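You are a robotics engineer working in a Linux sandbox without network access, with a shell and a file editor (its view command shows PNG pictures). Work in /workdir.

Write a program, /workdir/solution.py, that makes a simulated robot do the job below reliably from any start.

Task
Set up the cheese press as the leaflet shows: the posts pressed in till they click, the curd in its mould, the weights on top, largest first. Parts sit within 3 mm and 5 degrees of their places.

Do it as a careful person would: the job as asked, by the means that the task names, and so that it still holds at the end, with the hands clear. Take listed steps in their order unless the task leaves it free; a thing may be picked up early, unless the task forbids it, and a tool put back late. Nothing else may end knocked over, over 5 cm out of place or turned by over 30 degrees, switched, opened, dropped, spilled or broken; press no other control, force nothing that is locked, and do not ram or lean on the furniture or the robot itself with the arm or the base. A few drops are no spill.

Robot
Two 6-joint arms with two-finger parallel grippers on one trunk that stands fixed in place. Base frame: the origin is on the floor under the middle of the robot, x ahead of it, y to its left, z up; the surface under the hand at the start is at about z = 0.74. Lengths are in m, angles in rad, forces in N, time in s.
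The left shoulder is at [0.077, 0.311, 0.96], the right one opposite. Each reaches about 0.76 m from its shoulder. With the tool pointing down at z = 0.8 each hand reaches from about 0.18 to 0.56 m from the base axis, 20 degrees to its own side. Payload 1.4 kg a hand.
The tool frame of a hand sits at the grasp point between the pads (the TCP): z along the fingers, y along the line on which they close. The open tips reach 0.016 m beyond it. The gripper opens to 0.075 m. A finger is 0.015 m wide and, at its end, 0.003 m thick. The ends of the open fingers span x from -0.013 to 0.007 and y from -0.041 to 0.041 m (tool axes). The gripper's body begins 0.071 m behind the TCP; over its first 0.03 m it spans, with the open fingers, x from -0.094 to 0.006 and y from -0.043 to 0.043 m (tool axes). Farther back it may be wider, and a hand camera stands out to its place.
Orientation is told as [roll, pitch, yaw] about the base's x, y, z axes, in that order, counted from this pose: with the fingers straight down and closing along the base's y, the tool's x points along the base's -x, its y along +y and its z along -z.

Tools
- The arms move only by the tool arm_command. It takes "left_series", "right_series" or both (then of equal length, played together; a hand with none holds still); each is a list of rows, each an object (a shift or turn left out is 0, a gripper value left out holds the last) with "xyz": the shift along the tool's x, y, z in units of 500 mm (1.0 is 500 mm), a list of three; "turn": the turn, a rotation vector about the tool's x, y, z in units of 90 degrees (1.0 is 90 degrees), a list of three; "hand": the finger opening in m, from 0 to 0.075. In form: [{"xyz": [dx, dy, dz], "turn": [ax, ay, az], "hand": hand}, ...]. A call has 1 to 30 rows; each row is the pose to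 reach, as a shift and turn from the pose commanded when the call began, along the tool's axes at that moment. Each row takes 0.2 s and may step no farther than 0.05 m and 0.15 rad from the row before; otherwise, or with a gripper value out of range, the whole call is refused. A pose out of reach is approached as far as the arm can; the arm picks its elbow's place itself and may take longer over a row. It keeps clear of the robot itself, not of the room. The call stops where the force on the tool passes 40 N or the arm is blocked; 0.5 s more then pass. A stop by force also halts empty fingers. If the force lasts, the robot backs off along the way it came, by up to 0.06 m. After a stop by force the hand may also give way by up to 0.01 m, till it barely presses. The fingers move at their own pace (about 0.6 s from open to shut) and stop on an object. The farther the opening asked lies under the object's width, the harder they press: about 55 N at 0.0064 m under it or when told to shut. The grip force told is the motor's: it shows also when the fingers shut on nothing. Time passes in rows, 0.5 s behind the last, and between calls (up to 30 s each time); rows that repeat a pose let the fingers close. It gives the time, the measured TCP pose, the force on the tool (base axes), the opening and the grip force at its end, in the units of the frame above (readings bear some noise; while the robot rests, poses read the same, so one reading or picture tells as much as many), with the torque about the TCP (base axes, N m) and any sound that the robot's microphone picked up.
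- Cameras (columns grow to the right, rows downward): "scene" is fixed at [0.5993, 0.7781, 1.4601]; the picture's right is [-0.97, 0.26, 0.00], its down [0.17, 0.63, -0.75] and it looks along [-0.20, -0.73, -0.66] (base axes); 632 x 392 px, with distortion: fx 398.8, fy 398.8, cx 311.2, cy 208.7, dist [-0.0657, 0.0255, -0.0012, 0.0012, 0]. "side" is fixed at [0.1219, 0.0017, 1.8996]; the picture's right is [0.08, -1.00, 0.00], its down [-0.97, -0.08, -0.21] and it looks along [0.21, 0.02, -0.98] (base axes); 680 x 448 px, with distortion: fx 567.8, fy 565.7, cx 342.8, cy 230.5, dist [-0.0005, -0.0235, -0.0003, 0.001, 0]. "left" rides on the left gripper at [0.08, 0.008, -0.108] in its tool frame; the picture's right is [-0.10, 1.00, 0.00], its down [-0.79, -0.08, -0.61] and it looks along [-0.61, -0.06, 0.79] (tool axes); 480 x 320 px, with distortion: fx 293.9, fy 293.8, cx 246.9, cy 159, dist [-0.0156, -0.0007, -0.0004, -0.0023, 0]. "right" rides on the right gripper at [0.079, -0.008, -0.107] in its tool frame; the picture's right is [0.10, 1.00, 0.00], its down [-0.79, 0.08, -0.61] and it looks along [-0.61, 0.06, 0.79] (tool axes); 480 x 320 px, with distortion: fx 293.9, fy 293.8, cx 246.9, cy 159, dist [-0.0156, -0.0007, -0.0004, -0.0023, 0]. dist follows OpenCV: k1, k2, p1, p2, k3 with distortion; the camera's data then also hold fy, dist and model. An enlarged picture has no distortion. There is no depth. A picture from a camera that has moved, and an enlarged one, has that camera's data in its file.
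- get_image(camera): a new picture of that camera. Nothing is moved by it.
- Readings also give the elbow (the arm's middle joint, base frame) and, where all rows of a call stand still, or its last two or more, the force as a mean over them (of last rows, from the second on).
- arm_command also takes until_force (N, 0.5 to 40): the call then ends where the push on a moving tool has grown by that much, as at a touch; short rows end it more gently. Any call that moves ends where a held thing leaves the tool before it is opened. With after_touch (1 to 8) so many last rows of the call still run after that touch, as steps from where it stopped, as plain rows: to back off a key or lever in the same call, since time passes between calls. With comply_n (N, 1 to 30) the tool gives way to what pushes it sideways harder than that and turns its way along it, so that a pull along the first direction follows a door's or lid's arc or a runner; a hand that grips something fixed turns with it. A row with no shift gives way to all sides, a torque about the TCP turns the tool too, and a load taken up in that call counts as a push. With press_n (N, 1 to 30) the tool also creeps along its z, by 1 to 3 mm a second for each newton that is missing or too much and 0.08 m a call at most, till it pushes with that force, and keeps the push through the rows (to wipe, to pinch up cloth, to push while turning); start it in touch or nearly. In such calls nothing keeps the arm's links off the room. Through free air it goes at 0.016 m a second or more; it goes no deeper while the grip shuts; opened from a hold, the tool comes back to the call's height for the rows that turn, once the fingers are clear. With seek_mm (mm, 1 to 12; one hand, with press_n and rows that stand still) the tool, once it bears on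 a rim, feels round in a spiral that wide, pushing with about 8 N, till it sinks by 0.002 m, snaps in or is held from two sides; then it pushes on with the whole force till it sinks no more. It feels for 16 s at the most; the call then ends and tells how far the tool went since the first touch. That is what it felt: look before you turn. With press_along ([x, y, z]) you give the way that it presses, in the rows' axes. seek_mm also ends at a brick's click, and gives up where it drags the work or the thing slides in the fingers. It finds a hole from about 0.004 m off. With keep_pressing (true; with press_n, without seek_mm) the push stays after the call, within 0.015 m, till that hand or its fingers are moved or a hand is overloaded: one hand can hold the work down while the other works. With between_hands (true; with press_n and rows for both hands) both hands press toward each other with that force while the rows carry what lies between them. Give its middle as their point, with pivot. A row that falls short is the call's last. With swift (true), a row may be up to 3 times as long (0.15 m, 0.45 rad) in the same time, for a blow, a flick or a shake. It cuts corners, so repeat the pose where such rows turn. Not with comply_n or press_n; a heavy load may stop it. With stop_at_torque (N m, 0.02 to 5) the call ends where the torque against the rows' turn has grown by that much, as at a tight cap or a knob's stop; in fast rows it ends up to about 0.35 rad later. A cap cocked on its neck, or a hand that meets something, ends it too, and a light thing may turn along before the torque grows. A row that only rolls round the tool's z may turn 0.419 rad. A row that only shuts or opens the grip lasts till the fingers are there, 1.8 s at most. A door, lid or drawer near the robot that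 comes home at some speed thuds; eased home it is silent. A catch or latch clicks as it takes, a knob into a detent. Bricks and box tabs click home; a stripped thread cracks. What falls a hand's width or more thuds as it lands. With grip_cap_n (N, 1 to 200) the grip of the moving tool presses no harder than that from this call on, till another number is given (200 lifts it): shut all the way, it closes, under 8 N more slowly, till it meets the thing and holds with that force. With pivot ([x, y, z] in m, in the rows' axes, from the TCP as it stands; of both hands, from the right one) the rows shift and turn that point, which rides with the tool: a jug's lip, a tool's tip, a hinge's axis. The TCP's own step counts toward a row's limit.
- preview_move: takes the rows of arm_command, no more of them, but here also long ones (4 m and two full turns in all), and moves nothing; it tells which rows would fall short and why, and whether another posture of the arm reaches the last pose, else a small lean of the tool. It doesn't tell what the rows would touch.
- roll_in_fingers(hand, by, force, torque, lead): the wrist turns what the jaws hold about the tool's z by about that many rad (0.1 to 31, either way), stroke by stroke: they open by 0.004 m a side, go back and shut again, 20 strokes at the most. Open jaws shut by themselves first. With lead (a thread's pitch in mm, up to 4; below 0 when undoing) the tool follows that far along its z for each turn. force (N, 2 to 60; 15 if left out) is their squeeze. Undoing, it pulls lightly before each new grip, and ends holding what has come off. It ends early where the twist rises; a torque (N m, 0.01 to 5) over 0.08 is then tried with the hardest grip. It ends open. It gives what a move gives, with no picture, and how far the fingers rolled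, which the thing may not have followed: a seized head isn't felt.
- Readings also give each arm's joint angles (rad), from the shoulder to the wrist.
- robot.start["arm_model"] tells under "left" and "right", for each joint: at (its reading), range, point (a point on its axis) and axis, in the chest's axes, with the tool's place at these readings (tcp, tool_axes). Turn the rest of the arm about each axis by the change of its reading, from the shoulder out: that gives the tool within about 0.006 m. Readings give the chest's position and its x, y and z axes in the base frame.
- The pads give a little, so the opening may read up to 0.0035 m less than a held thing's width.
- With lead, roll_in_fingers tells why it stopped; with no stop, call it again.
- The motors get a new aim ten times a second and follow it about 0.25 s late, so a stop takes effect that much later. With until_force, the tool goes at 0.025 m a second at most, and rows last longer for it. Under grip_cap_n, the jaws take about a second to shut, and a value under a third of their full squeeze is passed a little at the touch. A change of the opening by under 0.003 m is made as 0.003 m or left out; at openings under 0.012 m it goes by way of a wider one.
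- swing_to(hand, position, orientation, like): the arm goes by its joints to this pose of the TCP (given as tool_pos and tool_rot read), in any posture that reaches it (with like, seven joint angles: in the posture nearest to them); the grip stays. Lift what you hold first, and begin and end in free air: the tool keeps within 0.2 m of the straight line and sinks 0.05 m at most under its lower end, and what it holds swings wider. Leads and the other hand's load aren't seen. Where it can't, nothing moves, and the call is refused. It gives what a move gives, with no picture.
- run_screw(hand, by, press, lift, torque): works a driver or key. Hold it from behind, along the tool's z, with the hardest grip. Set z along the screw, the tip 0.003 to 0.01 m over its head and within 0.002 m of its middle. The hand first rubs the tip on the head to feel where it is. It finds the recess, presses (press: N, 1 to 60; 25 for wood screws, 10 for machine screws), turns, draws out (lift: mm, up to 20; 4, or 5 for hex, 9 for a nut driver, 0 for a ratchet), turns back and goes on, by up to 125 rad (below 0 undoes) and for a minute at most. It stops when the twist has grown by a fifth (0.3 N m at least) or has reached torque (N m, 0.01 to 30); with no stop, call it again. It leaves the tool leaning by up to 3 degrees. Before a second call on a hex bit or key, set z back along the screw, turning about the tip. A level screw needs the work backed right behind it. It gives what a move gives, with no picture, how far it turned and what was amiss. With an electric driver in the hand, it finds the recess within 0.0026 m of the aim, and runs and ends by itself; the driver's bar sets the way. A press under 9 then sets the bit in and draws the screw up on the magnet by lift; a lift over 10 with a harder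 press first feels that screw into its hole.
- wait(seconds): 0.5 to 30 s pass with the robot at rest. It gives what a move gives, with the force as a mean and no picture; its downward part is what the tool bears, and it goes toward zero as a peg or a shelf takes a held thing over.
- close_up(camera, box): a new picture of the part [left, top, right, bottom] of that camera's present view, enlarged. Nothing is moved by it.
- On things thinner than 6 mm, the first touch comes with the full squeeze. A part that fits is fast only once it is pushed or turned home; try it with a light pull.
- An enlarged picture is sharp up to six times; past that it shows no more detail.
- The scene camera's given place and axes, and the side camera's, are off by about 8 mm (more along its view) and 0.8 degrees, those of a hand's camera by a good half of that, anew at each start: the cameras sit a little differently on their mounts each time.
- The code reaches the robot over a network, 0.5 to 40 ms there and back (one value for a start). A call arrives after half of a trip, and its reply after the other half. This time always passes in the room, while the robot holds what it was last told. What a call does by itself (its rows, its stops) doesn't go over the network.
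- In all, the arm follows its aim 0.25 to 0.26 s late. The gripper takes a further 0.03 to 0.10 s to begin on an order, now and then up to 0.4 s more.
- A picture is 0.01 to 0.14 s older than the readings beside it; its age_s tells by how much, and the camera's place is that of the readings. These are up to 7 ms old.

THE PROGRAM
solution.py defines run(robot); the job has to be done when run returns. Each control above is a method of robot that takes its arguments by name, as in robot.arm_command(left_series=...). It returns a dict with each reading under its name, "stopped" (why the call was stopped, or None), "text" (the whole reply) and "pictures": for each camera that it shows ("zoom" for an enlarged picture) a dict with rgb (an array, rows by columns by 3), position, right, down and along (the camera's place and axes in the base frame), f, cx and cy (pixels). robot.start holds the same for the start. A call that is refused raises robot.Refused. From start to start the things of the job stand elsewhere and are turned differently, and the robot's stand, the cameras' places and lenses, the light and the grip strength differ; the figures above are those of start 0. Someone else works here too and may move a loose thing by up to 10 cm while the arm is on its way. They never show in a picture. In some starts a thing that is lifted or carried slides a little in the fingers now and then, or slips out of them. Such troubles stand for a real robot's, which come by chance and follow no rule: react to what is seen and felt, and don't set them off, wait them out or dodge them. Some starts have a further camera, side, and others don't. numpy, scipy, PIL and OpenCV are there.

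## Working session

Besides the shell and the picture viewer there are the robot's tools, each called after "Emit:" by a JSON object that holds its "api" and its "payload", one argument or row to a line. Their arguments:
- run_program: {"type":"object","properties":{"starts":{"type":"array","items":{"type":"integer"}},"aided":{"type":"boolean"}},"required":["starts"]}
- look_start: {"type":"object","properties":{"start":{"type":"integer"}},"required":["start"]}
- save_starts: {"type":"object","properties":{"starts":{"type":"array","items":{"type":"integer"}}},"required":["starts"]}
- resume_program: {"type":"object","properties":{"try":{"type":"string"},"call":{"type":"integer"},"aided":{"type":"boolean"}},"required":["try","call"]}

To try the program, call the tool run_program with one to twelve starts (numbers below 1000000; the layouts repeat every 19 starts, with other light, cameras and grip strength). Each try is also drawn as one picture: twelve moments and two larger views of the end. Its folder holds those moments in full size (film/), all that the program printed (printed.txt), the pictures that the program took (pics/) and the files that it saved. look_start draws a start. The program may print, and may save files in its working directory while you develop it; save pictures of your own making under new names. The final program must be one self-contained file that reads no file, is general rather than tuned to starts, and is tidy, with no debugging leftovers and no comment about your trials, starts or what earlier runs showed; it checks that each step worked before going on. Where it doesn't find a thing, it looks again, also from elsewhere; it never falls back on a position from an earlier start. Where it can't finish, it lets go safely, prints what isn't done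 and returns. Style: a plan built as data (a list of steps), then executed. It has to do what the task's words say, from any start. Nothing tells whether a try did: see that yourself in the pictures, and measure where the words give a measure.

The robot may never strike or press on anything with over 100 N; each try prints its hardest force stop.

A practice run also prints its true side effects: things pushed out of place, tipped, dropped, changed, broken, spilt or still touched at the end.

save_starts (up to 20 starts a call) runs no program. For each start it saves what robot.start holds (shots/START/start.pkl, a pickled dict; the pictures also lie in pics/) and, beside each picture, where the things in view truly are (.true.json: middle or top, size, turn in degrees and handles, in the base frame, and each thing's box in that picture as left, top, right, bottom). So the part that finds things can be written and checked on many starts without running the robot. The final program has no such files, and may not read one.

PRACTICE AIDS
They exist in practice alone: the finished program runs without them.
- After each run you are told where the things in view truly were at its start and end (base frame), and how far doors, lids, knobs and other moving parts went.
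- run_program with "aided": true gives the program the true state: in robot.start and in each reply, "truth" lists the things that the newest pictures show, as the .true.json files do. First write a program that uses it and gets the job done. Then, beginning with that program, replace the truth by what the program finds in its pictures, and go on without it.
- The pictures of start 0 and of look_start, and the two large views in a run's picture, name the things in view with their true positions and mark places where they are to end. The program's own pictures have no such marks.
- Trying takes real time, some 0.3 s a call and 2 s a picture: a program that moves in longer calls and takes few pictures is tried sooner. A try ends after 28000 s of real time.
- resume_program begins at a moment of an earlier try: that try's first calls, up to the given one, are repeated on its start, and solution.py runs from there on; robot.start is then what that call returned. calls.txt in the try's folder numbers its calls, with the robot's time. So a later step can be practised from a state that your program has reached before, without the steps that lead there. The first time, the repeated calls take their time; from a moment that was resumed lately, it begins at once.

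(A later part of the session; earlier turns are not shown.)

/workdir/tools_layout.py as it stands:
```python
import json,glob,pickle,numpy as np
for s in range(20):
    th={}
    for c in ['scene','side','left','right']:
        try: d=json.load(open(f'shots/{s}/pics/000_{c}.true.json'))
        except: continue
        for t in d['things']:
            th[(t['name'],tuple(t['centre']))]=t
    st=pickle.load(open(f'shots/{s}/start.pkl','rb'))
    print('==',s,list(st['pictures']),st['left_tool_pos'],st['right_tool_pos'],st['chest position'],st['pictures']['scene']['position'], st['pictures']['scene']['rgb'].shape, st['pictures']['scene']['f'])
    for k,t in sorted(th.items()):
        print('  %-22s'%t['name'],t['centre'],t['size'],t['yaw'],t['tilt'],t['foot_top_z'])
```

```bash
cd /workdir; python3 tools_layout.py | tail -n +191
```

```text
  follower               [0.425, 0.361, 0.762] [0.051, 0.051, 0.027] -110.0 0 [0.749, 0.776]
  large press weight     [0.373, -0.283, 0.762] [0.058, 0.058, 0.026] 81.0 0 [0.749, 0.775]
  left cheese board      [0.455, 0.28, 0.755] [0.25, 0.28, 0.031] -90.0 0 [0.74, 0.771]
  middle press weight    [0.308, -0.395, 0.759] [0.05, 0.05, 0.027] 73.0 14 [0.739, 0.779]
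  press post             [0.56, 0.19, 0.818] [0.014, 0.014, 0.139] -90.0 0 [0.749, 0.888]
  press post             [0.56, 0.25, 0.818] [0.014, 0.014, 0.139] -90.0 0 [0.749, 0.888]
  press post             [0.56, 0.31, 0.818] [0.014, 0.014, 0.139] -90.0 0 [0.749, 0.888]
  press post             [0.56, 0.37, 0.818] [0.014, 0.014, 0.139] -90.0 0 [0.749, 0.888]
  pressing plate         [0.567, -0.351, 0.799] [0.2, 0.14, 0.1] -111.0 0 [0.749, 0.849]
  pusher block           [0.317, 0.39, 0.765] [0.04, 0.038, 0.032] 89.0 0 [0.749, 0.781]
  right cheese board     [0.456, -0.264, 0.744] [0.25, 0.28, 0.009] -94.0 0 [0.74, 0.749]
  round of curd          [0.553, 0.458, 0.758] [0.05, 0.05, 0.037] 102.0 0 [0.74, 0.777]
  small press weight     [0.387, -0.167, 0.762] [0.042, 0.042, 0.027] -94.0 0 [0.749, 0.776]
  whey dish              [0.353, 0.205, 0.76] [0.095, 0.095, 0.022] -91.0 0 [0.749, 0.771]
== 12 ['scene', 'right', 'left', 'side'] [0.2891, 0.1685, 0.9907] [0.3162, -0.1055, 0.9668] [-0.0002, 0.0, 0.96] [0.8766 0.3862 1.5284] (392, 632, 3) 457.2
  cheese mould           [0.38, 0.147, 0.777] [0.059, 0.059, 0.056] -90.0 0 [0.749, 0.805]
  cheese press base      [0.37, -0.011, 0.757] [0.21, 0.15, 0.035] 0.0 0 [0.74, 0.775]
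  follower               [0.303, 0.353, 0.762] [0.051, 0.051, 0.027] -26.0 0 [0.749, 0.776]
  large press weight     [0.311, -0.346, 0.762] [0.058, 0.058, 0.026] 100.0 0 [0.749, 0.775]
  left cheese board      [0.355, 0.23, 0.755] [0.25, 0.28, 0.031] -90.0 0 [0.74, 0.771]
  middle press weight    [0.228, -0.435, 0.76] [0.05, 0.05, 0.027] -32.0 18 [0.738, 0.783]
  press post             [0.46, 0.14, 0.818] [0.014, 0.014, 0.139] -90.0 0 [0.749, 0.888]
  press post             [0.46, 0.2, 0.818] [0.014, 0.014, 0.139] -90.0 0 [0.749, 0.888]
  press post             [0.46, 0.26, 0.818] [0.014, 0.014, 0.139] -90.0 0 [0.749, 0.888]
  press post             [0.46, 0.32, 0.818] [0.014, 0.014, 0.139] -90.0 0 [0.749, 0.888]
  pressing plate         [0.423, -0.3, 0.799] [0.2, 0.14, 0.1] -86.0 0 [0.749, 0.849]
  pusher block           [0.364, 0.251, 0.765] [0.04, 0.038, 0.032] -137.0 0 [0.749, 0.781]
  right cheese board     [0.361, -0.305, 0.744] [0.25, 0.28, 0.009] -86.0 0 [0.74, 0.749]
  round of curd          [0.433, 0.394, 0.758] [0.05, 0.05, 0.037] -171.0 0 [0.74, 0.777]
  small press weight     [0.271, -0.193, 0.762] [0.042, 0.042, 0.027] 16.0 0 [0.749, 0.776]
  whey dish              [0.221, 0.181, 0.76] [0.095, 0.095, 0.022] -180.0 0 [0.749, 0.771]
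== 13 ['scene', 'right', 'left', 'side'] [0.3295, 0.2179, 0.9653] [0.3184, -0.1003, 0.9656] [0.0001, -0.0002, 0.9599] [0.1487 1.1192 1.6643] (392, 632, 3) 514.6
  cheese mould           [0.43, 0.197, 0.777] [0.059, 0.059, 0.056] -90.0 0 [0.749, 0.805]
  cheese press base      [0.425, 0.019, 0.757] [0.21, 0.15, 0.035] -93.0 0 [0.74, 0.775]
  follower               [0.301, 0.413, 0.761] [0.051, 0.051, 0.027] -44.0 19 [0.736, 0.785]
  large press weight     [0.264, -0.281, 0.762] [0.058, 0.058, 0.026] -45.0 0 [0.749, 0.775]
  left cheese board      [0.405, 0.28, 0.755] [0.25, 0.28, 0.031] -90.0 0 [0.74, 0.771]
  middle press weight    [0.317, -0.395, 0.762] [0.05, 0.05, 0.027] -97.0 0 [0.749, 0.776]
  press post             [0.51, 0.19, 0.818] [0.014, 0.014, 0.139] -90.0 0 [0.749, 0.888]
  press post             [0.51, 0.25, 0.818] [0.014, 0.014, 0.139] -90.0 0 [0.749, 0.888]
  press post             [0.51, 0.31, 0.818] [0.014, 0.014, 0.139] -90.0 0 [0.749, 0.888]
  press post             [0.51, 0.37, 0.818] [0.014, 0.014, 0.139] -90.0 0 [0.749, 0.888]
  pressing plate         [0.5, -0.331, 0.799] [0.2, 0.14, 0.1] 166.0 0 [0.749, 0.849]
  pusher block           [0.414, 0.276, 0.765] [0.04, 0.038, 0.032] -96.0 0 [0.749, 0.781]
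  right cheese board     [0.397, -0.278, 0.744] [0.25, 0.28, 0.009] -93.0 0 [0.74, 0.749]
  round of curd          [0.551, 0.441, 0.758] [0.05, 0.05, 0.037] 173.0 0 [0.74, 0.777]
  small press weight     [0.335, -0.141, 0.76] [0.042, 0.042, 0.027] -173.0 23 [0.738, 0.782]
  whey dish              [0.325, 0.215, 0.76] [0.095, 0.095, 0.022] -90.0 0 [0.749, 0.771]
== 14 ['scene', 'right', 'left', 'side'] [0.3119, 0.1157, 0.9956] [0.2919, -0.1628, 1.0224] [0.0, 0.0002, 0.9601] [0.848 0.442 1.605] (392, 632, 3) 418.0
  cheese mould           [0.38, 0.147, 0.777] [0.059, 0.059, 0.056] -90.0 0 [0.749, 0.805]
  cheese press base      [0.308, -0.029, 0.757] [0.21, 0.15, 0.035] 161.0 0 [0.74, 0.775]
  follower               [0.274, 0.332, 0.762] [0.051, 0.051, 0.027] -177.0 0 [0.749, 0.776]
  large press weight     [0.293, -0.292, 0.762] [0.058, 0.058, 0.026] 147.0 0 [0.749, 0.775]
  left cheese board      [0.355, 0.23, 0.755] [0.25, 0.28, 0.031] -90.0 0 [0.74, 0.771]
  middle press weight    [0.221, -0.374, 0.762] [0.05, 0.05, 0.027] 80.0 0 [0.749, 0.776]
  press post             [0.46, 0.14, 0.818] [0.014, 0.014, 0.139] -90.0 0 [0.749, 0.888]
  press post             [0.46, 0.2, 0.818] [0.014, 0.014, 0.139] -90.0 0 [0.749, 0.888]
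  press post             [0.46, 0.26, 0.818] [0.014, 0.014, 0.139] -90.0 0 [0.749, 0.888]
  press post             [0.46, 0.32, 0.818] [0.014, 0.014, 0.139] -90.0 0 [0.749, 0.888]
  pressing plate         [0.467, -0.384, 0.799] [0.2, 0.14, 0.1] -148.0 0 [0.749, 0.849]
  pusher block           [0.407, 0.259, 0.765] [0.04, 0.038, 0.032] 8.0 0 [0.749, 0.781]
  right cheese board     [0.355, -0.31, 0.744] [0.25, 0.28, 0.009] -90.0 0 [0.74, 0.749]
  round of curd          [0.501, 0.396, 0.758] [0.05, 0.05, 0.037] 10.0 0 [0.74, 0.777]
  small press weight     [0.28, -0.218, 0.762] [0.042, 0.042, 0.027] -90.0 0 [0.749, 0.776]
  whey dish              [0.275, 0.165, 0.76] [0.095, 0.095, 0.022] -90.0 0 [0.749, 0.771]
== 15 ['scene', 'right', 'left', 'side'] [0.2082, 0.5157, 1.0165] [0.2723, -0.0252, 0.9657] [0.0, 0.0002, 0.9599] [ 1.0945 -0.1299  1.4906] (392, 632, 3) 481.8
  cheese mould           [0.486, 0.347, 0.777] [0.059, 0.059, 0.056] 64.0 0 [0.749, 0.805]
  cheese press base      [0.433, 0.111, 0.757] [0.21, 0.15, 0.035] 164.0 0 [0.74, 0.775]
  follower               [0.38, 0.455, 0.762] [0.051, 0.051, 0.027] -90.0 0 [0.749, 0.776]
  large press weight     [0.381, -0.163, 0.762] [0.058, 0.058, 0.026] -93.0 0 [0.749, 0.775]
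  left cheese board      [0.455, 0.38, 0.755] [0.25, 0.28, 0.031] -90.0 0 [0.74, 0.771]
  middle press weight    [0.305, -0.27, 0.761] [0.05, 0.05, 0.027] 39.0 20 [0.736, 0.786]
  press post             [0.56, 0.29, 0.818] [0.014, 0.014, 0.139] -90.0 0 [0.749, 0.888]
  press post             [0.56, 0.35, 0.818] [0.014, 0.014, 0.139] -90.0 0 [0.749, 0.888]
  press post             [0.56, 0.41, 0.818] [0.014, 0.014, 0.139] -90.0 0 [0.749, 0.888]
  press post             [0.56, 0.47, 0.818] [0.014, 0.014, 0.139] -90.0 0 [0.749, 0.888]
  pressing plate         [0.518, -0.172, 0.799] [0.2, 0.14, 0.1] -93.0 0 [0.749, 0.849]
  pusher block           [0.439, 0.457, 0.765] [0.04, 0.038, 0.032] 2.0 0 [0.749, 0.781]
  right cheese board     [0.456, -0.169, 0.744] [0.25, 0.28, 0.009] -93.0 0 [0.74, 0.749]
  round of curd          [0.565, 0.557, 0.758] [0.05, 0.05, 0.037] 176.0 0 [0.74, 0.777]
  small press weight     [0.393, -0.088, 0.762] [0.042, 0.042, 0.027] -5.0 0 [0.749, 0.776]
  whey dish              [0.326, 0.316, 0.76] [0.095, 0.095, 0.022] 61.0 0 [0.749, 0.771]
== 16 ['scene', 'right', 'left', 'side'] [0.1965, 0.5257, 0.9901] [0.2717, -0.0051, 0.9663] [0.0001, -0.0, 0.9601] [ 1.064  -0.0824  1.4545] (392, 632, 3) 501.8
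  cheese mould           [0.38, 0.297, 0.777] [0.059, 0.059, 0.056] -90.0 0 [0.749, 0.805]
  cheese press base      [0.307, 0.114, 0.757] [0.21, 0.15, 0.035] -148.0 0 [0.74, 0.775]
  follower               [0.288, 0.498, 0.762] [0.051, 0.051, 0.027] 8.0 0 [0.749, 0.776]
  large press weight     [0.262, -0.166, 0.762] [0.058, 0.058, 0.026] -95.0 0 [0.749, 0.775]
  left cheese board      [0.355, 0.38, 0.755] [0.25, 0.28, 0.031] -90.0 0 [0.74, 0.771]
  middle press weight    [0.203, -0.271, 0.762] [0.05, 0.05, 0.027] 72.0 0 [0.749, 0.776]
  press post             [0.46, 0.29, 0.818] [0.014, 0.014, 0.139] -90.0 0 [0.749, 0.888]
  press post             [0.46, 0.35, 0.818] [0.014, 0.014, 0.139] -90.0 0 [0.749, 0.888]
  press post             [0.46, 0.41, 0.818] [0.014, 0.014, 0.139] -90.0 0 [0.749, 0.888]
  press post             [0.46, 0.47, 0.818] [0.014, 0.014, 0.139] -90.0 0 [0.749, 0.888]
  pressing plate         [0.399, -0.26, 0.799] [0.2, 0.14, 0.1] -2.0 0 [0.749, 0.849]
  pusher block           [0.198, 0.417, 0.761] [0.04, 0.038, 0.032] -97.0 16 [0.739, 0.782]
  right cheese board     [0.336, -0.176, 0.744] [0.25, 0.28, 0.009] -95.0 0 [0.74, 0.749]
  round of curd          [0.38, 0.522, 0.764] [0.05, 0.05, 0.037] 128.0 15 [0.737, 0.79]
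  small press weight     [0.27, -0.078, 0.762] [0.042, 0.042, 0.027] -95.0 0 [0.749, 0.776]
  whey dish              [0.275, 0.315, 0.76] [0.095, 0.095, 0.022] -90.0 0 [0.749, 0.771]
== 17 ['scene', 'right', 'left', 'side'] [0.2836, 0.4313, 1.0183] [0.3149, -0.2341, 0.9985] [-0.0, -0.0, 0.9601] [ 0.8268 -0.6496  1.4855] (392, 632, 3) 393.4
  cheese mould           [0.437, 0.162, 0.777] [0.059, 0.059, 0.056] -4.0 0 [0.749, 0.805]
  cheese press base      [0.369, -0.095, 0.757] [0.21, 0.15, 0.035] -21.0 0 [0.74, 0.775]
  follower               [0.382, 0.285, 0.762] [0.051, 0.051, 0.027] 89.0 0 [0.749, 0.776]
  large press weight     [0.247, -0.366, 0.759] [0.058, 0.058, 0.026] 155.0 12 [0.738, 0.779]
  left cheese board      [0.405, 0.18, 0.755] [0.25, 0.28, 0.031] -90.0 0 [0.74, 0.771]
  middle press weight    [0.283, -0.49, 0.759] [0.05, 0.05, 0.027] 143.0 14 [0.738, 0.78]
  press post             [0.51, 0.09, 0.818] [0.014, 0.014, 0.139] -90.0 0 [0.749, 0.888]
  press post             [0.51, 0.15, 0.818] [0.014, 0.014, 0.139] -90.0 0 [0.749, 0.888]
  press post             [0.51, 0.21, 0.818] [0.014, 0.014, 0.139] -90.0 0 [0.749, 0.888]
  press post             [0.51, 0.27, 0.818] [0.014, 0.014, 0.139] -90.0 0 [0.749, 0.888]
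  pressing plate         [0.485, -0.401, 0.799] [0.2, 0.14, 0.1] -180.0 0 [0.749, 0.849]
  pusher block           [0.254, 0.268, 0.762] [0.04, 0.038, 0.032] 66.0 21 [0.738, 0.786]
  right cheese board     [0.405, -0.352, 0.744] [0.25, 0.28, 0.009] -91.0 0 [0.74, 0.749]
  round of curd          [0.463, 0.36, 0.758] [0.05, 0.05, 0.037] 126.0 0 [0.74, 0.777]
  small press weight     [0.336, -0.295, 0.762] [0.042, 0.042, 0.027] -36.0 0 [0.749, 0.776]
  whey dish              [0.311, 0.12, 0.76] [0.095, 0.095, 0.022] 41.0 0 [0.749, 0.771]
== 18 ['scene', 'right', 'left', 'side'] [0.25, 0.4771, 0.9651] [0.3174, -0.1001, 0.9654] [0.0001, 0.0, 0.96] [1.1603 0.1285 1.5594] (392, 632, 3) 460.2
  cheese mould           [0.488, 0.198, 0.777] [0.059, 0.059, 0.056] 83.0 0 [0.749, 0.805]
  cheese press base      [0.465, 0.008, 0.757] [0.21, 0.15, 0.035] -82.0 0 [0.74, 0.775]
  follower               [0.344, 0.344, 0.762] [0.051, 0.051, 0.027] -122.0 0 [0.749, 0.776]
  large press weight     [0.305, -0.269, 0.76] [0.058, 0.058, 0.026] -3.0 15 [0.739, 0.78]
  left cheese board      [0.455, 0.28, 0.755] [0.25, 0.28, 0.031] -90.0 0 [0.74, 0.771]
  middle press weight    [0.364, -0.375, 0.762] [0.05, 0.05, 0.027] 121.0 0 [0.749, 0.776]
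  press post             [0.56, 0.19, 0.818] [0.014, 0.014, 0.139] -90.0 0 [0.749, 0.888]
  press post             [0.56, 0.25, 0.818] [0.014, 0.014, 0.139] -90.0 0 [0.749, 0.888]
  press post             [0.56, 0.31, 0.818] [0.014, 0.014, 0.139] -90.0 0 [0.749, 0.888]
  press post             [0.56, 0.37, 0.818] [0.014, 0.014, 0.139] -90.0 0 [0.749, 0.888]
  pressing plate         [0.584, -0.324, 0.799] [0.2, 0.14, 0.1] 15.0 0 [0.749, 0.849]
  pusher block           [0.48, 0.285, 0.765] [0.04, 0.038, 0.032] -90.0 0 [0.749, 0.781]
  right cheese board     [0.455, -0.255, 0.744] [0.25, 0.28, 0.009] -87.0 0 [0.74, 0.749]
  round of curd          [0.516, 0.45, 0.758] [0.05, 0.05, 0.037] 71.0 0 [0.74, 0.777]
  small press weight     [0.375, -0.167, 0.762] [0.042, 0.042, 0.027] -87.0 0 [0.749, 0.776]
  whey dish              [0.375, 0.215, 0.76] [0.095, 0.095, 0.022] -90.0 0 [0.749, 0.771]
== 19 ['scene', 'right', 'left', 'side'] [0.266, 0.4569, 1.0046] [0.315, -0.1121, 0.9667] [-0.0001, 0.0001, 0.9601] [ 1.138  -0.3087  1.4699] (392, 632, 3) 493.1
  cheese mould           [0.43, 0.147, 0.777] [0.059, 0.059, 0.056] -90.0 0 [0.749, 0.805]
  cheese press base      [0.355, -0.038, 0.757] [0.21, 0.15, 0.035] 177.0 0 [0.74, 0.775]
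  follower               [0.325, 0.328, 0.762] [0.051, 0.051, 0.027] -54.0 0 [0.749, 0.776]
  large press weight     [0.33, -0.307, 0.762] [0.058, 0.058, 0.026] -90.0 0 [0.749, 0.775]
  left cheese board      [0.405, 0.23, 0.755] [0.25, 0.28, 0.031] -90.0 0 [0.74, 0.771]
  middle press weight    [0.278, -0.441, 0.761] [0.05, 0.05, 0.027] 25.0 19 [0.737, 0.785]
  press post             [0.51, 0.14, 0.818] [0.014, 0.014, 0.139] -90.0 0 [0.749, 0.888]
  press post             [0.51, 0.2, 0.818] [0.014, 0.014, 0.139] -90.0 0 [0.749, 0.888]
  press post             [0.51, 0.26, 0.818] [0.014, 0.014, 0.139] -90.0 0 [0.749, 0.888]
  press post             [0.51, 0.32, 0.818] [0.014, 0.014, 0.139] -90.0 0 [0.749, 0.888]
  pressing plate         [0.515, -0.384, 0.799] [0.2, 0.14, 0.1] 116.0 0 [0.749, 0.849]
  pusher block           [0.42, 0.32, 0.765] [0.04, 0.038, 0.032] -103.0 0 [0.749, 0.781]
  right cheese board     [0.405, -0.31, 0.744] [0.25, 0.28, 0.009] -90.0 0 [0.74, 0.749]
  round of curd          [0.495, 0.408, 0.758] [0.05, 0.05, 0.037] 69.0 0 [0.74, 0.777]
  small press weight     [0.33, -0.218, 0.762] [0.042, 0.042, 0.027] -90.0 0 [0.749, 0.776]
  whey dish              [0.329, 0.154, 0.76] [0.095, 0.095, 0.022] 76.0 0 [0.749, 0.771]
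```

```bash
cd /workdir; mkdir -p v; python3 -c "
import pickle,numpy as np,cv2
from PIL import Image
for cam in ['scene','side']:
  for g in range(0,20,6):
    ims=[]
    for s in range(g,min(g+6,20)):
        d=pickle.load(open(f'shots/{s}/start.pkl','rb'))
        im=d['pictures'][cam]['rgb'].copy()
        im=cv2.copyMakeBorder(im,0,448-im.shape[0] if im.shape[0]<448 else 0,0,max(0,680-im.shape[1]),cv2.BORDER_CONSTANT)[:448,:680].copy()
        cv2.putText(im,str(s),(5,25),0,0.9,(255,0,0),2)
        ims.append(im)
    while len(ims)<6: ims.append(np.zeros_like(ims[0]))
    Image.fromarray(np.vstack([np.hstack(ims[i:i+2]) for i in (0,2,4)])).save(f'v/{cam}_{g}.png')
for s in range(20):
    d=pickle.load(open(f'shots/{s}/start.pkl','rb'))
    print(s,{c:(p['rgb'].shape,p['f'],np.round(p['position'],2).tolist()) for c,p in d['pictures'].items() if c in ('side','left')})
"
```

```text
0 {'left': ((320, 480, 3), 293.9, [0.19, 0.47, 1.12]), 'side': ((448, 680, 3), 567.8, [0.12, 0.0, 1.9])}
1 {'left': ((320, 480, 3), 293.9, [0.24, 0.28, 1.08]), 'side': ((448, 680, 3), 618.2, [-0.18, 0.75, 1.97])}
2 {'left': ((320, 480, 3), 293.9, [0.18, 0.48, 1.08]), 'side': ((448, 680, 3), 544.5, [0.16, 0.57, 1.67])}
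3 {'left': ((320, 480, 3), 293.9, [0.21, 0.43, 1.07]), 'side': ((448, 680, 3), 618.2, [0.04, 0.16, 1.8])}
4 {'left': ((320, 480, 3), 293.9, [0.16, 0.5, 1.14]), 'side': ((448, 680, 3), 599.4, [-0.03, -0.84, 1.09])}
5 {'left': ((320, 480, 3), 293.9, [0.15, 0.5, 1.13]), 'side': ((448, 680, 3), 418.3, [0.29, -0.17, 1.8])}
6 {'left': ((320, 480, 3), 293.9, [0.17, 0.49, 1.07]), 'side': ((448, 680, 3), 554.7, [0.19, -0.04, 1.81])}
7 {'left': ((320, 480, 3), 293.9, [0.17, 0.49, 1.12]), 'side': ((448, 680, 3), 445.5, [0.15, 0.59, 1.71])}
8 {'left': ((320, 480, 3), 293.9, [0.21, 0.17, 1.11]), 'side': ((448, 680, 3), 618.2, [0.08, 0.26, 2.19])}
9 {'left': ((320, 480, 3), 293.9, [0.2, 0.19, 1.13]), 'side': ((448, 680, 3), 476.7, [0.11, 0.35, 1.85])}
10 {'left': ((320, 480, 3), 293.9, [0.15, 0.51, 1.14]), 'side': ((448, 680, 3), 477.6, [0.18, -0.19, 1.86])}
11 {'left': ((320, 480, 3), 293.9, [0.17, 0.48, 1.11]), 'side': ((448, 680, 3), 539.7, [0.14, -0.09, 1.88])}
12 {'left': ((320, 480, 3), 293.9, [0.21, 0.18, 1.1]), 'side': ((448, 680, 3), 585.1, [0.14, 0.66, 1.53])}
13 {'left': ((320, 480, 3), 293.9, [0.25, 0.23, 1.07]), 'side': ((448, 680, 3), 566.4, [0.56, 0.04, 1.89])}
14 {'left': ((320, 480, 3), 293.9, [0.23, 0.13, 1.1]), 'side': ((448, 680, 3), 482.9, [0.11, 0.28, 1.84])}
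15 {'left': ((320, 480, 3), 293.9, [0.13, 0.52, 1.13]), 'side': ((448, 680, 3), 458.0, [0.21, -0.1, 1.8])}
16 {'left': ((320, 480, 3), 293.9, [0.12, 0.53, 1.1]), 'side': ((448, 680, 3), 372.2, [0.19, 0.38, 1.82])}
17 {'left': ((320, 480, 3), 293.9, [0.2, 0.44, 1.13]), 'side': ((448, 680, 3), 597.6, [0.04, -0.39, 2.14])}
18 {'left': ((320, 480, 3), 293.9, [0.17, 0.48, 1.07]), 'side': ((448, 680, 3), 618.2, [0.04, -1.37, 1.86])}
19 {'left': ((320, 480, 3), 293.9, [0.19, 0.46, 1.11]), 'side': ((448, 680, 3), 618.2, [0.09, 0.12, 1.88])}
```

View /workdir/v/scene_0.png

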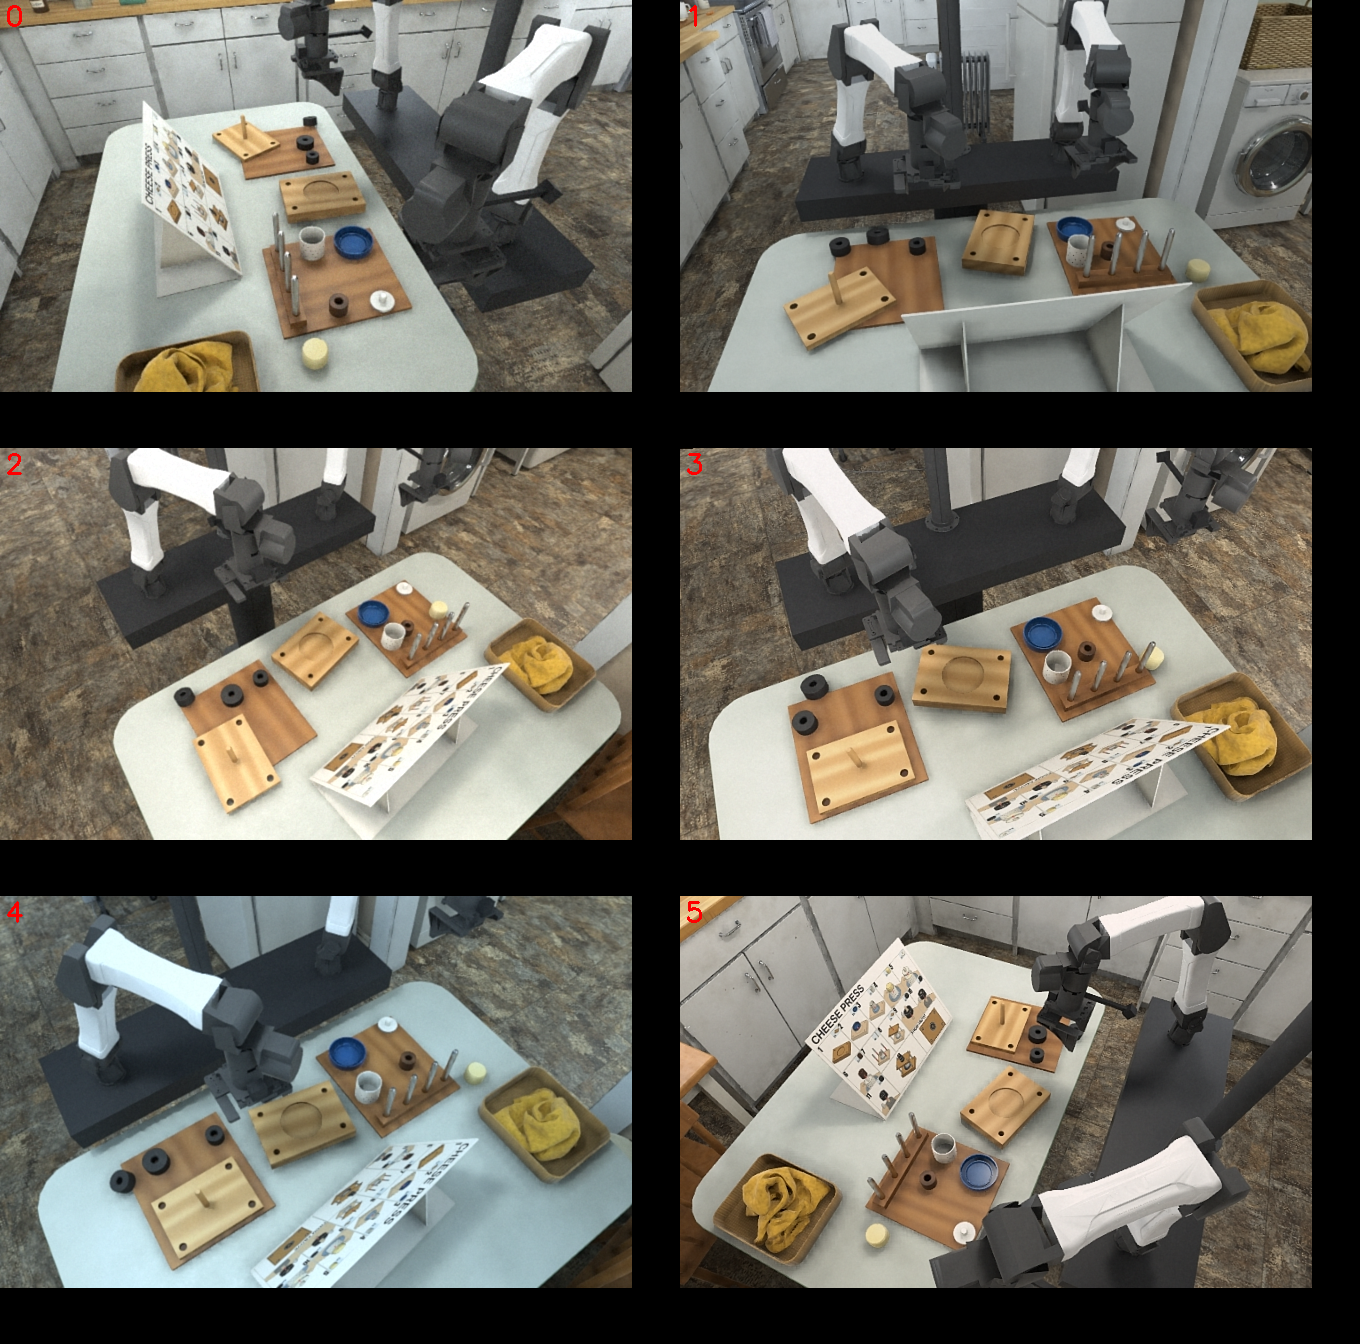

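View /workdir/v/side_0.png

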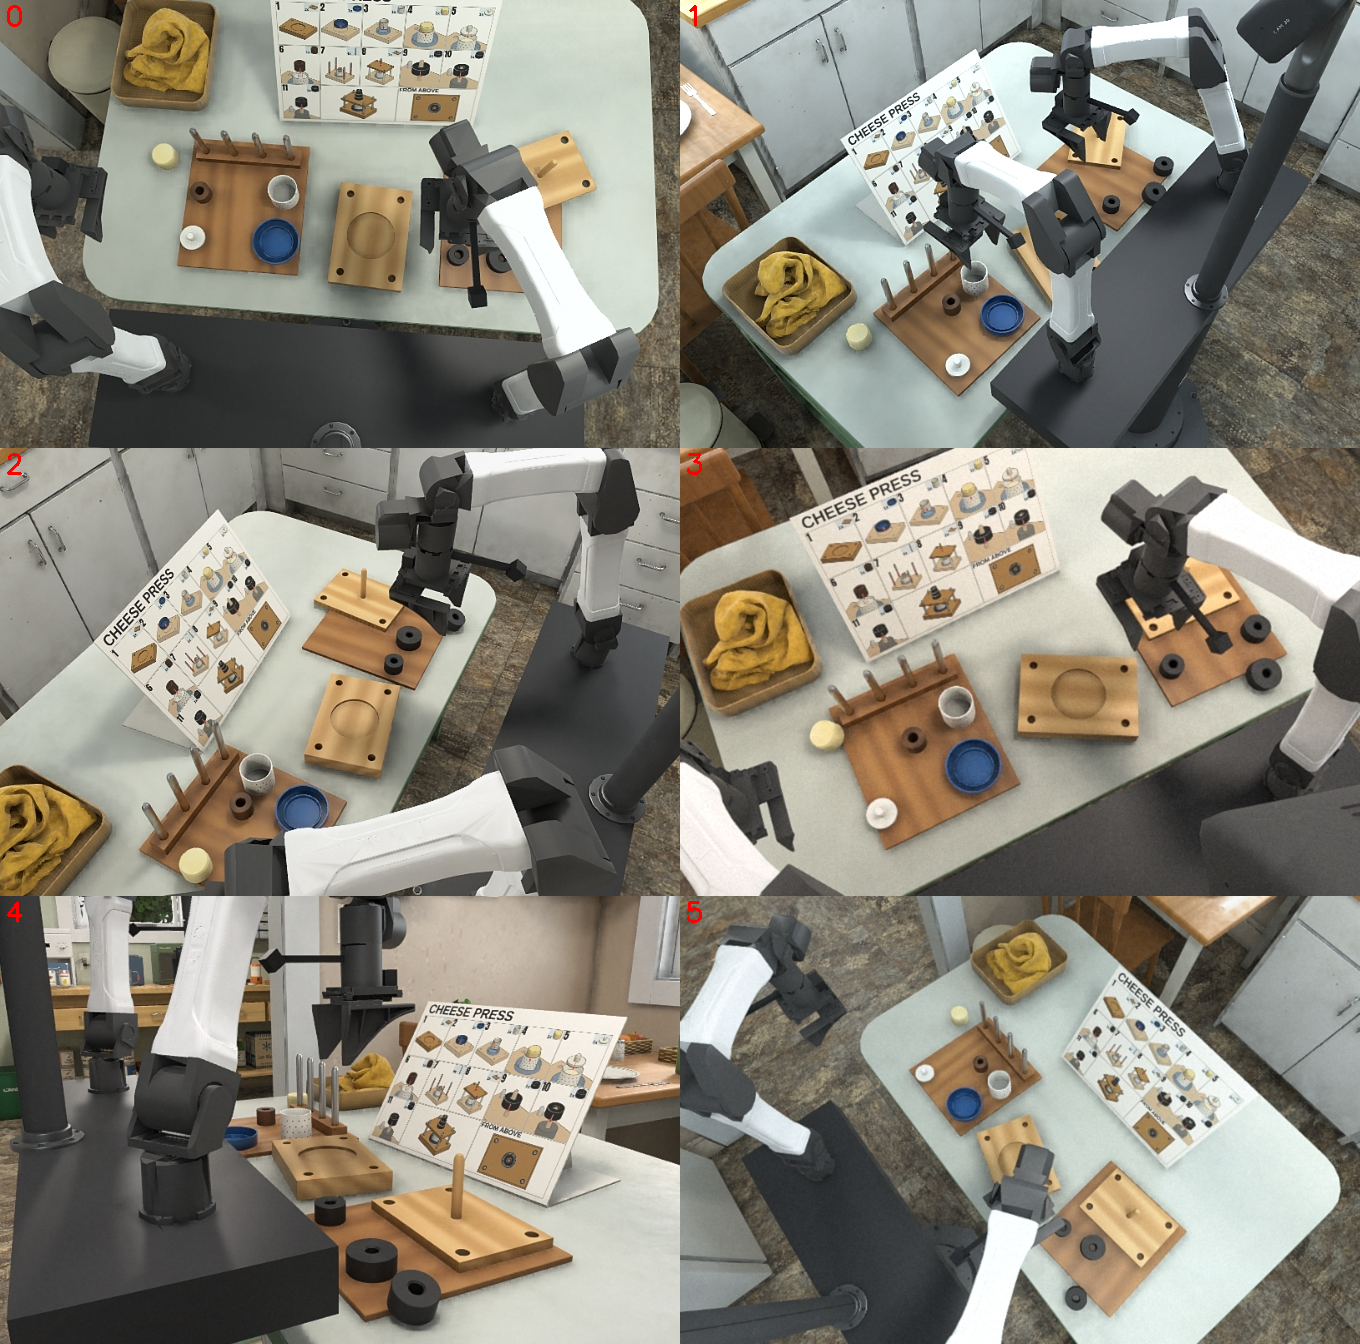

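```bash
cd /workdir; cat > solution.py <<'E'
import numpy as np
def run(robot):
    import time
    for box in ([400,100,630,310],[405,120,520,200],[505,130,625,210],[390,160,505,240],[490,180,610,260],[380,200,490,280],[470,215,590,305],
                [220,150,360,250],[260,220,400,320],[360,250,560,380],[300,290,450,430]):
        t=time.time()
        r=robot.close_up(camera='side',box=box)
        p=r['pictures']['zoom']
        print(box,p['rgb'].shape,{k:v for k,v in p.items() if k!='rgb'},time.time()-t)
    print(r['text'])
E
```

```text
(no output)
```

Emit:
{"api": "run_program", "payload": {
  "starts": [4],
  "aided": true
}}

```text
start 4: the program ran to its end; ended at 0 s after 11 calls; force stops 0; side effects: none; picture: runs/002_start4/film.png
truly, at the start (base frame, m): cheese press base middle [0.363, 0.017, 0.757], turned -100.0 degrees; whey dish middle [0.261, 0.223, 0.76], turned 47.0 degrees; cheese mould middle [0.38, 0.197, 0.777], turned -90.0 degrees; round of curd middle [0.488, 0.455, 0.758], turned -121.0 degrees; follower middle [0.24, 0.373, 0.762], turned -170.0 degrees; pusher block middle [0.367, 0.334, 0.765], turned -85.0 degrees; pressing plate middle [0.417, -0.26, 0.799], turned -90.0 degrees; large press weight middle [0.264, -0.31, 0.762], turned 81.0 degrees; middle press weight middle [0.266, -0.393, 0.76], turned -113.0 degrees; small press weight middle [0.28, -0.168, 0.762], turned -90.0 degrees; press post middle [0.46, 0.37, 0.818], turned -90.0 degrees; press post middle [0.46, 0.31, 0.818], turned -90.0 degrees; press post middle [0.46, 0.25, 0.818], turned -90.0 degrees; press post middle [0.46, 0.19, 0.818], turned -90.0 degrees; right cheese board middle [0.355, -0.26, 0.744], turned -90.0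 degrees; cheese press leaflet middle [0.645, -0.03, 0.873], turned -81.0 degrees
truly, at the end (base frame, m): cheese press base middle [0.363, 0.017, 0.757], turned -100.0 degrees; whey dish middle [0.261, 0.223, 0.76], turned 47.0 degrees; cheese mould middle [0.38, 0.197, 0.777], turned -90.0 degrees; round of curd middle [0.488, 0.455, 0.758], turned -121.0 degrees; follower middle [0.24, 0.373, 0.762], turned -170.0 degrees; pusher block middle [0.367, 0.334, 0.765], turned -85.0 degrees; pressing plate middle [0.417, -0.26, 0.799], turned -90.0 degrees; large press weight middle [0.264, -0.31, 0.762], turned 81.0 degrees; middle press weight middle [0.266, -0.393, 0.76], turned -113.0 degrees; small press weight middle [0.28, -0.168, 0.762], turned -90.0 degrees; press post middle [0.46, 0.37, 0.818], turned -90.0 degrees; press post middle [0.46, 0.31, 0.818], turned -90.0 degrees; press post middle [0.46, 0.25, 0.818], turned -90.0 degrees; press post middle [0.46, 0.19, 0.818], turned -90.0 degrees; right cheese board middle [0.355, -0.26, 0.744], turned -90.0 degrees; cheese press leaflet middle [0.645, -0.03, 0.873], turned -81.0 degrees
 array([ 0.4262,  0.8631, -0.2708]), 'f': 3351.2, 'cx': -902.1, 'cy': 563.9, 'age_s': 0.059} 0.42218494415283203
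[390, 160, 505, 240] (449, 680, 3) {'position': array([-0.0344, -0.8394,  1.0869]), 'right': array([ 0.8967, -0.4427,  0.    ]), 'down': array([-0.1199, -0.2428, -0.9626]), 'along': array([ 0.4262,  0.8631, -0.2708]), 'f': 3354.7, 'cx': -245.7, 'cy': 395.6, 'age_s': 0.089} 0.4392740726470947
[490, 180, 610, 260] (449, 680, 3) {'position': array([-0.0344, -0.8394,  1.0869]), 'right': array([ 0.8967, -0.4427,  0.    ]), 'down': array([-0.1199, -0.2428, -0.9626]), 'along': array([ 0.4262,  0.8631, -0.2708]), 'f': 3351.2, 'cx': -818.0, 'cy': 283.0, 'age_s': 0.099} 0.39876222610473633
[380, 200, 490, 280] (449, 680, 3) {'position': array([-0.0344, -0.8394,  1.0869]), 'right': array([ 0.8967, -0.4427,  0.    ]), 'down': array([-0.1199, -0.2428, -0.9626]), 'along': array([ 0.4262,  0.8631, -0.2708]), 'f': 3354.7, 'cx': -175.8, 'cy': 171.1, 'age_s': 0.062} 0.4107322692871094
[470, 215, 590, 305] (449, 680, 3) {'position': array([-0.0344, -0.8394,  1.0869]), 'right': array([ 0.8967, -0.4427,  0.    ]), 'down': array([-0.1199, -0.2428, -0.9626]), 'along': array([ 0.4262,  0.8631, -0.2708]), 'f': 2979.2, 'cx': -590.2, 'cy': 77.2, 'age_s': 0.082} 0.45656752586364746
[220, 150, 360, 250] (449, 680, 3) {'position': array([-0.0344, -0.8394,  1.0869]), 'right': array([ 0.8967, -0.4427,  0.    ]), 'down': array([-0.1199, -0.2428, -0.9626]), 'along': array([ 0.4262,  0.8631, -0.2708]), 'f': 2681.5, 'cx': 576.2, 'cy': 361.5, 'age_s': 0.102} 0.5111398696899414
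[260, 220, 400, 320] (449, 680, 3) {'position': array([-0.0344, -0.8394,  1.0869]), 'right': array([ 0.8967, -0.4427,  0.    ]), 'down': array([-0.1199, -0.2428, -0.9626]), 'along': array([ 0.4262,  0.8631, -0.2708]), 'f': 2681.5, 'cx': 397.3, 'cy': 47.1, 'age_s': 0.122} 0.4476344585418701
[360, 250, 560, 380] (449, 680, 3) {'position': array([-0.0344, -0.8394,  1.0869]), 'right': array([ 0.8967, -0.4427,  0.    ]), 'down': array([-0.1199, -0.2428, -0.9626]), 'along': array([ 0.4262,  0.8631, -0.2708]), 'f': 2037.0, 'cx': -58.3, 'cy': -64.0, 'age_s': 0.075} 0.4450864791870117
[300, 290, 450, 430] (449, 680, 3) {'position': array([-0.0344, -0.8394,  1.0869]), 'right': array([ 0.8967, -0.4427,  0.    ]), 'down': array([-0.1199, -0.2428, -0.9626]), 'along': array([ 0.4262,  0.8631, -0.2708]), 'f': 1912.4, 'cx': 237.3, 'cy': -190.5, 'age_s': 0.095} 0.3741183280944824
3.19 times; it has an f, cx and cy of its own
```

```bash
cd /workdir; ls -R runs/002_start4 | head -60; cat runs/002_start4/calls.txt
```

```text
runs/002_start4:
calls.txt
film
film.png
pics
printed.txt
solution.py

runs/002_start4/film:
00_0s.png
01_0s.png
02_0s.png
03_0s.png
04_0s.png
05_0s.png
06_0s.png
07_0s.png
08_0s.png
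09_0s.png
10_0s.png
11_0s.png

runs/002_start4/pics:
000_left.json
000_left.png
000_right.json
000_right.png
000_scene.json
000_scene.png
000_side.json
000_side.png
001_zoom.json
001_zoom.png
002_zoom.json
002_zoom.png
003_zoom.json
003_zoom.png
004_zoom.json
004_zoom.png
005_zoom.json
005_zoom.png
006_zoom.json
006_zoom.png
007_zoom.json
007_zoom.png
008_zoom.json
008_zoom.png
009_zoom.json
009_zoom.png
010_zoom.json
010_zoom.png
011_zoom.json
011_zoom.png
1 0.0 s close_up
2 0.1 s close_up
3 0.1 s close_up
4 0.1 s close_up
5 0.1 s close_up
6 0.1 s close_up
7 0.2 s close_up
8 0.2 s close_up
9 0.2 s close_up
10 0.2 s close_up
11 0.2 s close_up
```

```bash
cd /workdir; cat > mont.py <<'E'
import sys
from PIL import Image, ImageDraw
import numpy as np
def mont(files,out,cols=2,scale=1.0,label=True):
    ims=[Image.open(f).convert('RGB') for f in files]
    ims=[i.resize((int(i.width*scale),int(i.height*scale)),Image.LANCZOS) for i in ims]
    w=max(i.width for i in ims);h=max(i.height for i in ims)
    rows=(len(ims)+cols-1)//cols
    M=Image.new('RGB',(w*cols,h*rows))
    for k,i in enumerate(ims):
        if label: ImageDraw.Draw(i).text((3,3),files[k].split('/')[-1],fill=(255,0,0))
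        M.paste(i,((k%cols)*w,(k//cols)*h))
    M.save(out)
if __name__=='__main__':
    mont(sys.argv[4:],sys.argv[1],int(sys.argv[2]),float(sys.argv[3]))
E
python3 mont.py v/a.png 2 1 runs/002_start4/pics/00[2-7]_zoom.png; python3 mont.py v/b.png 2 1 runs/002_start4/pics/00[89]_zoom.png runs/002_start4/pics/01[01]_zoom.png
```

```text
(no output)
```

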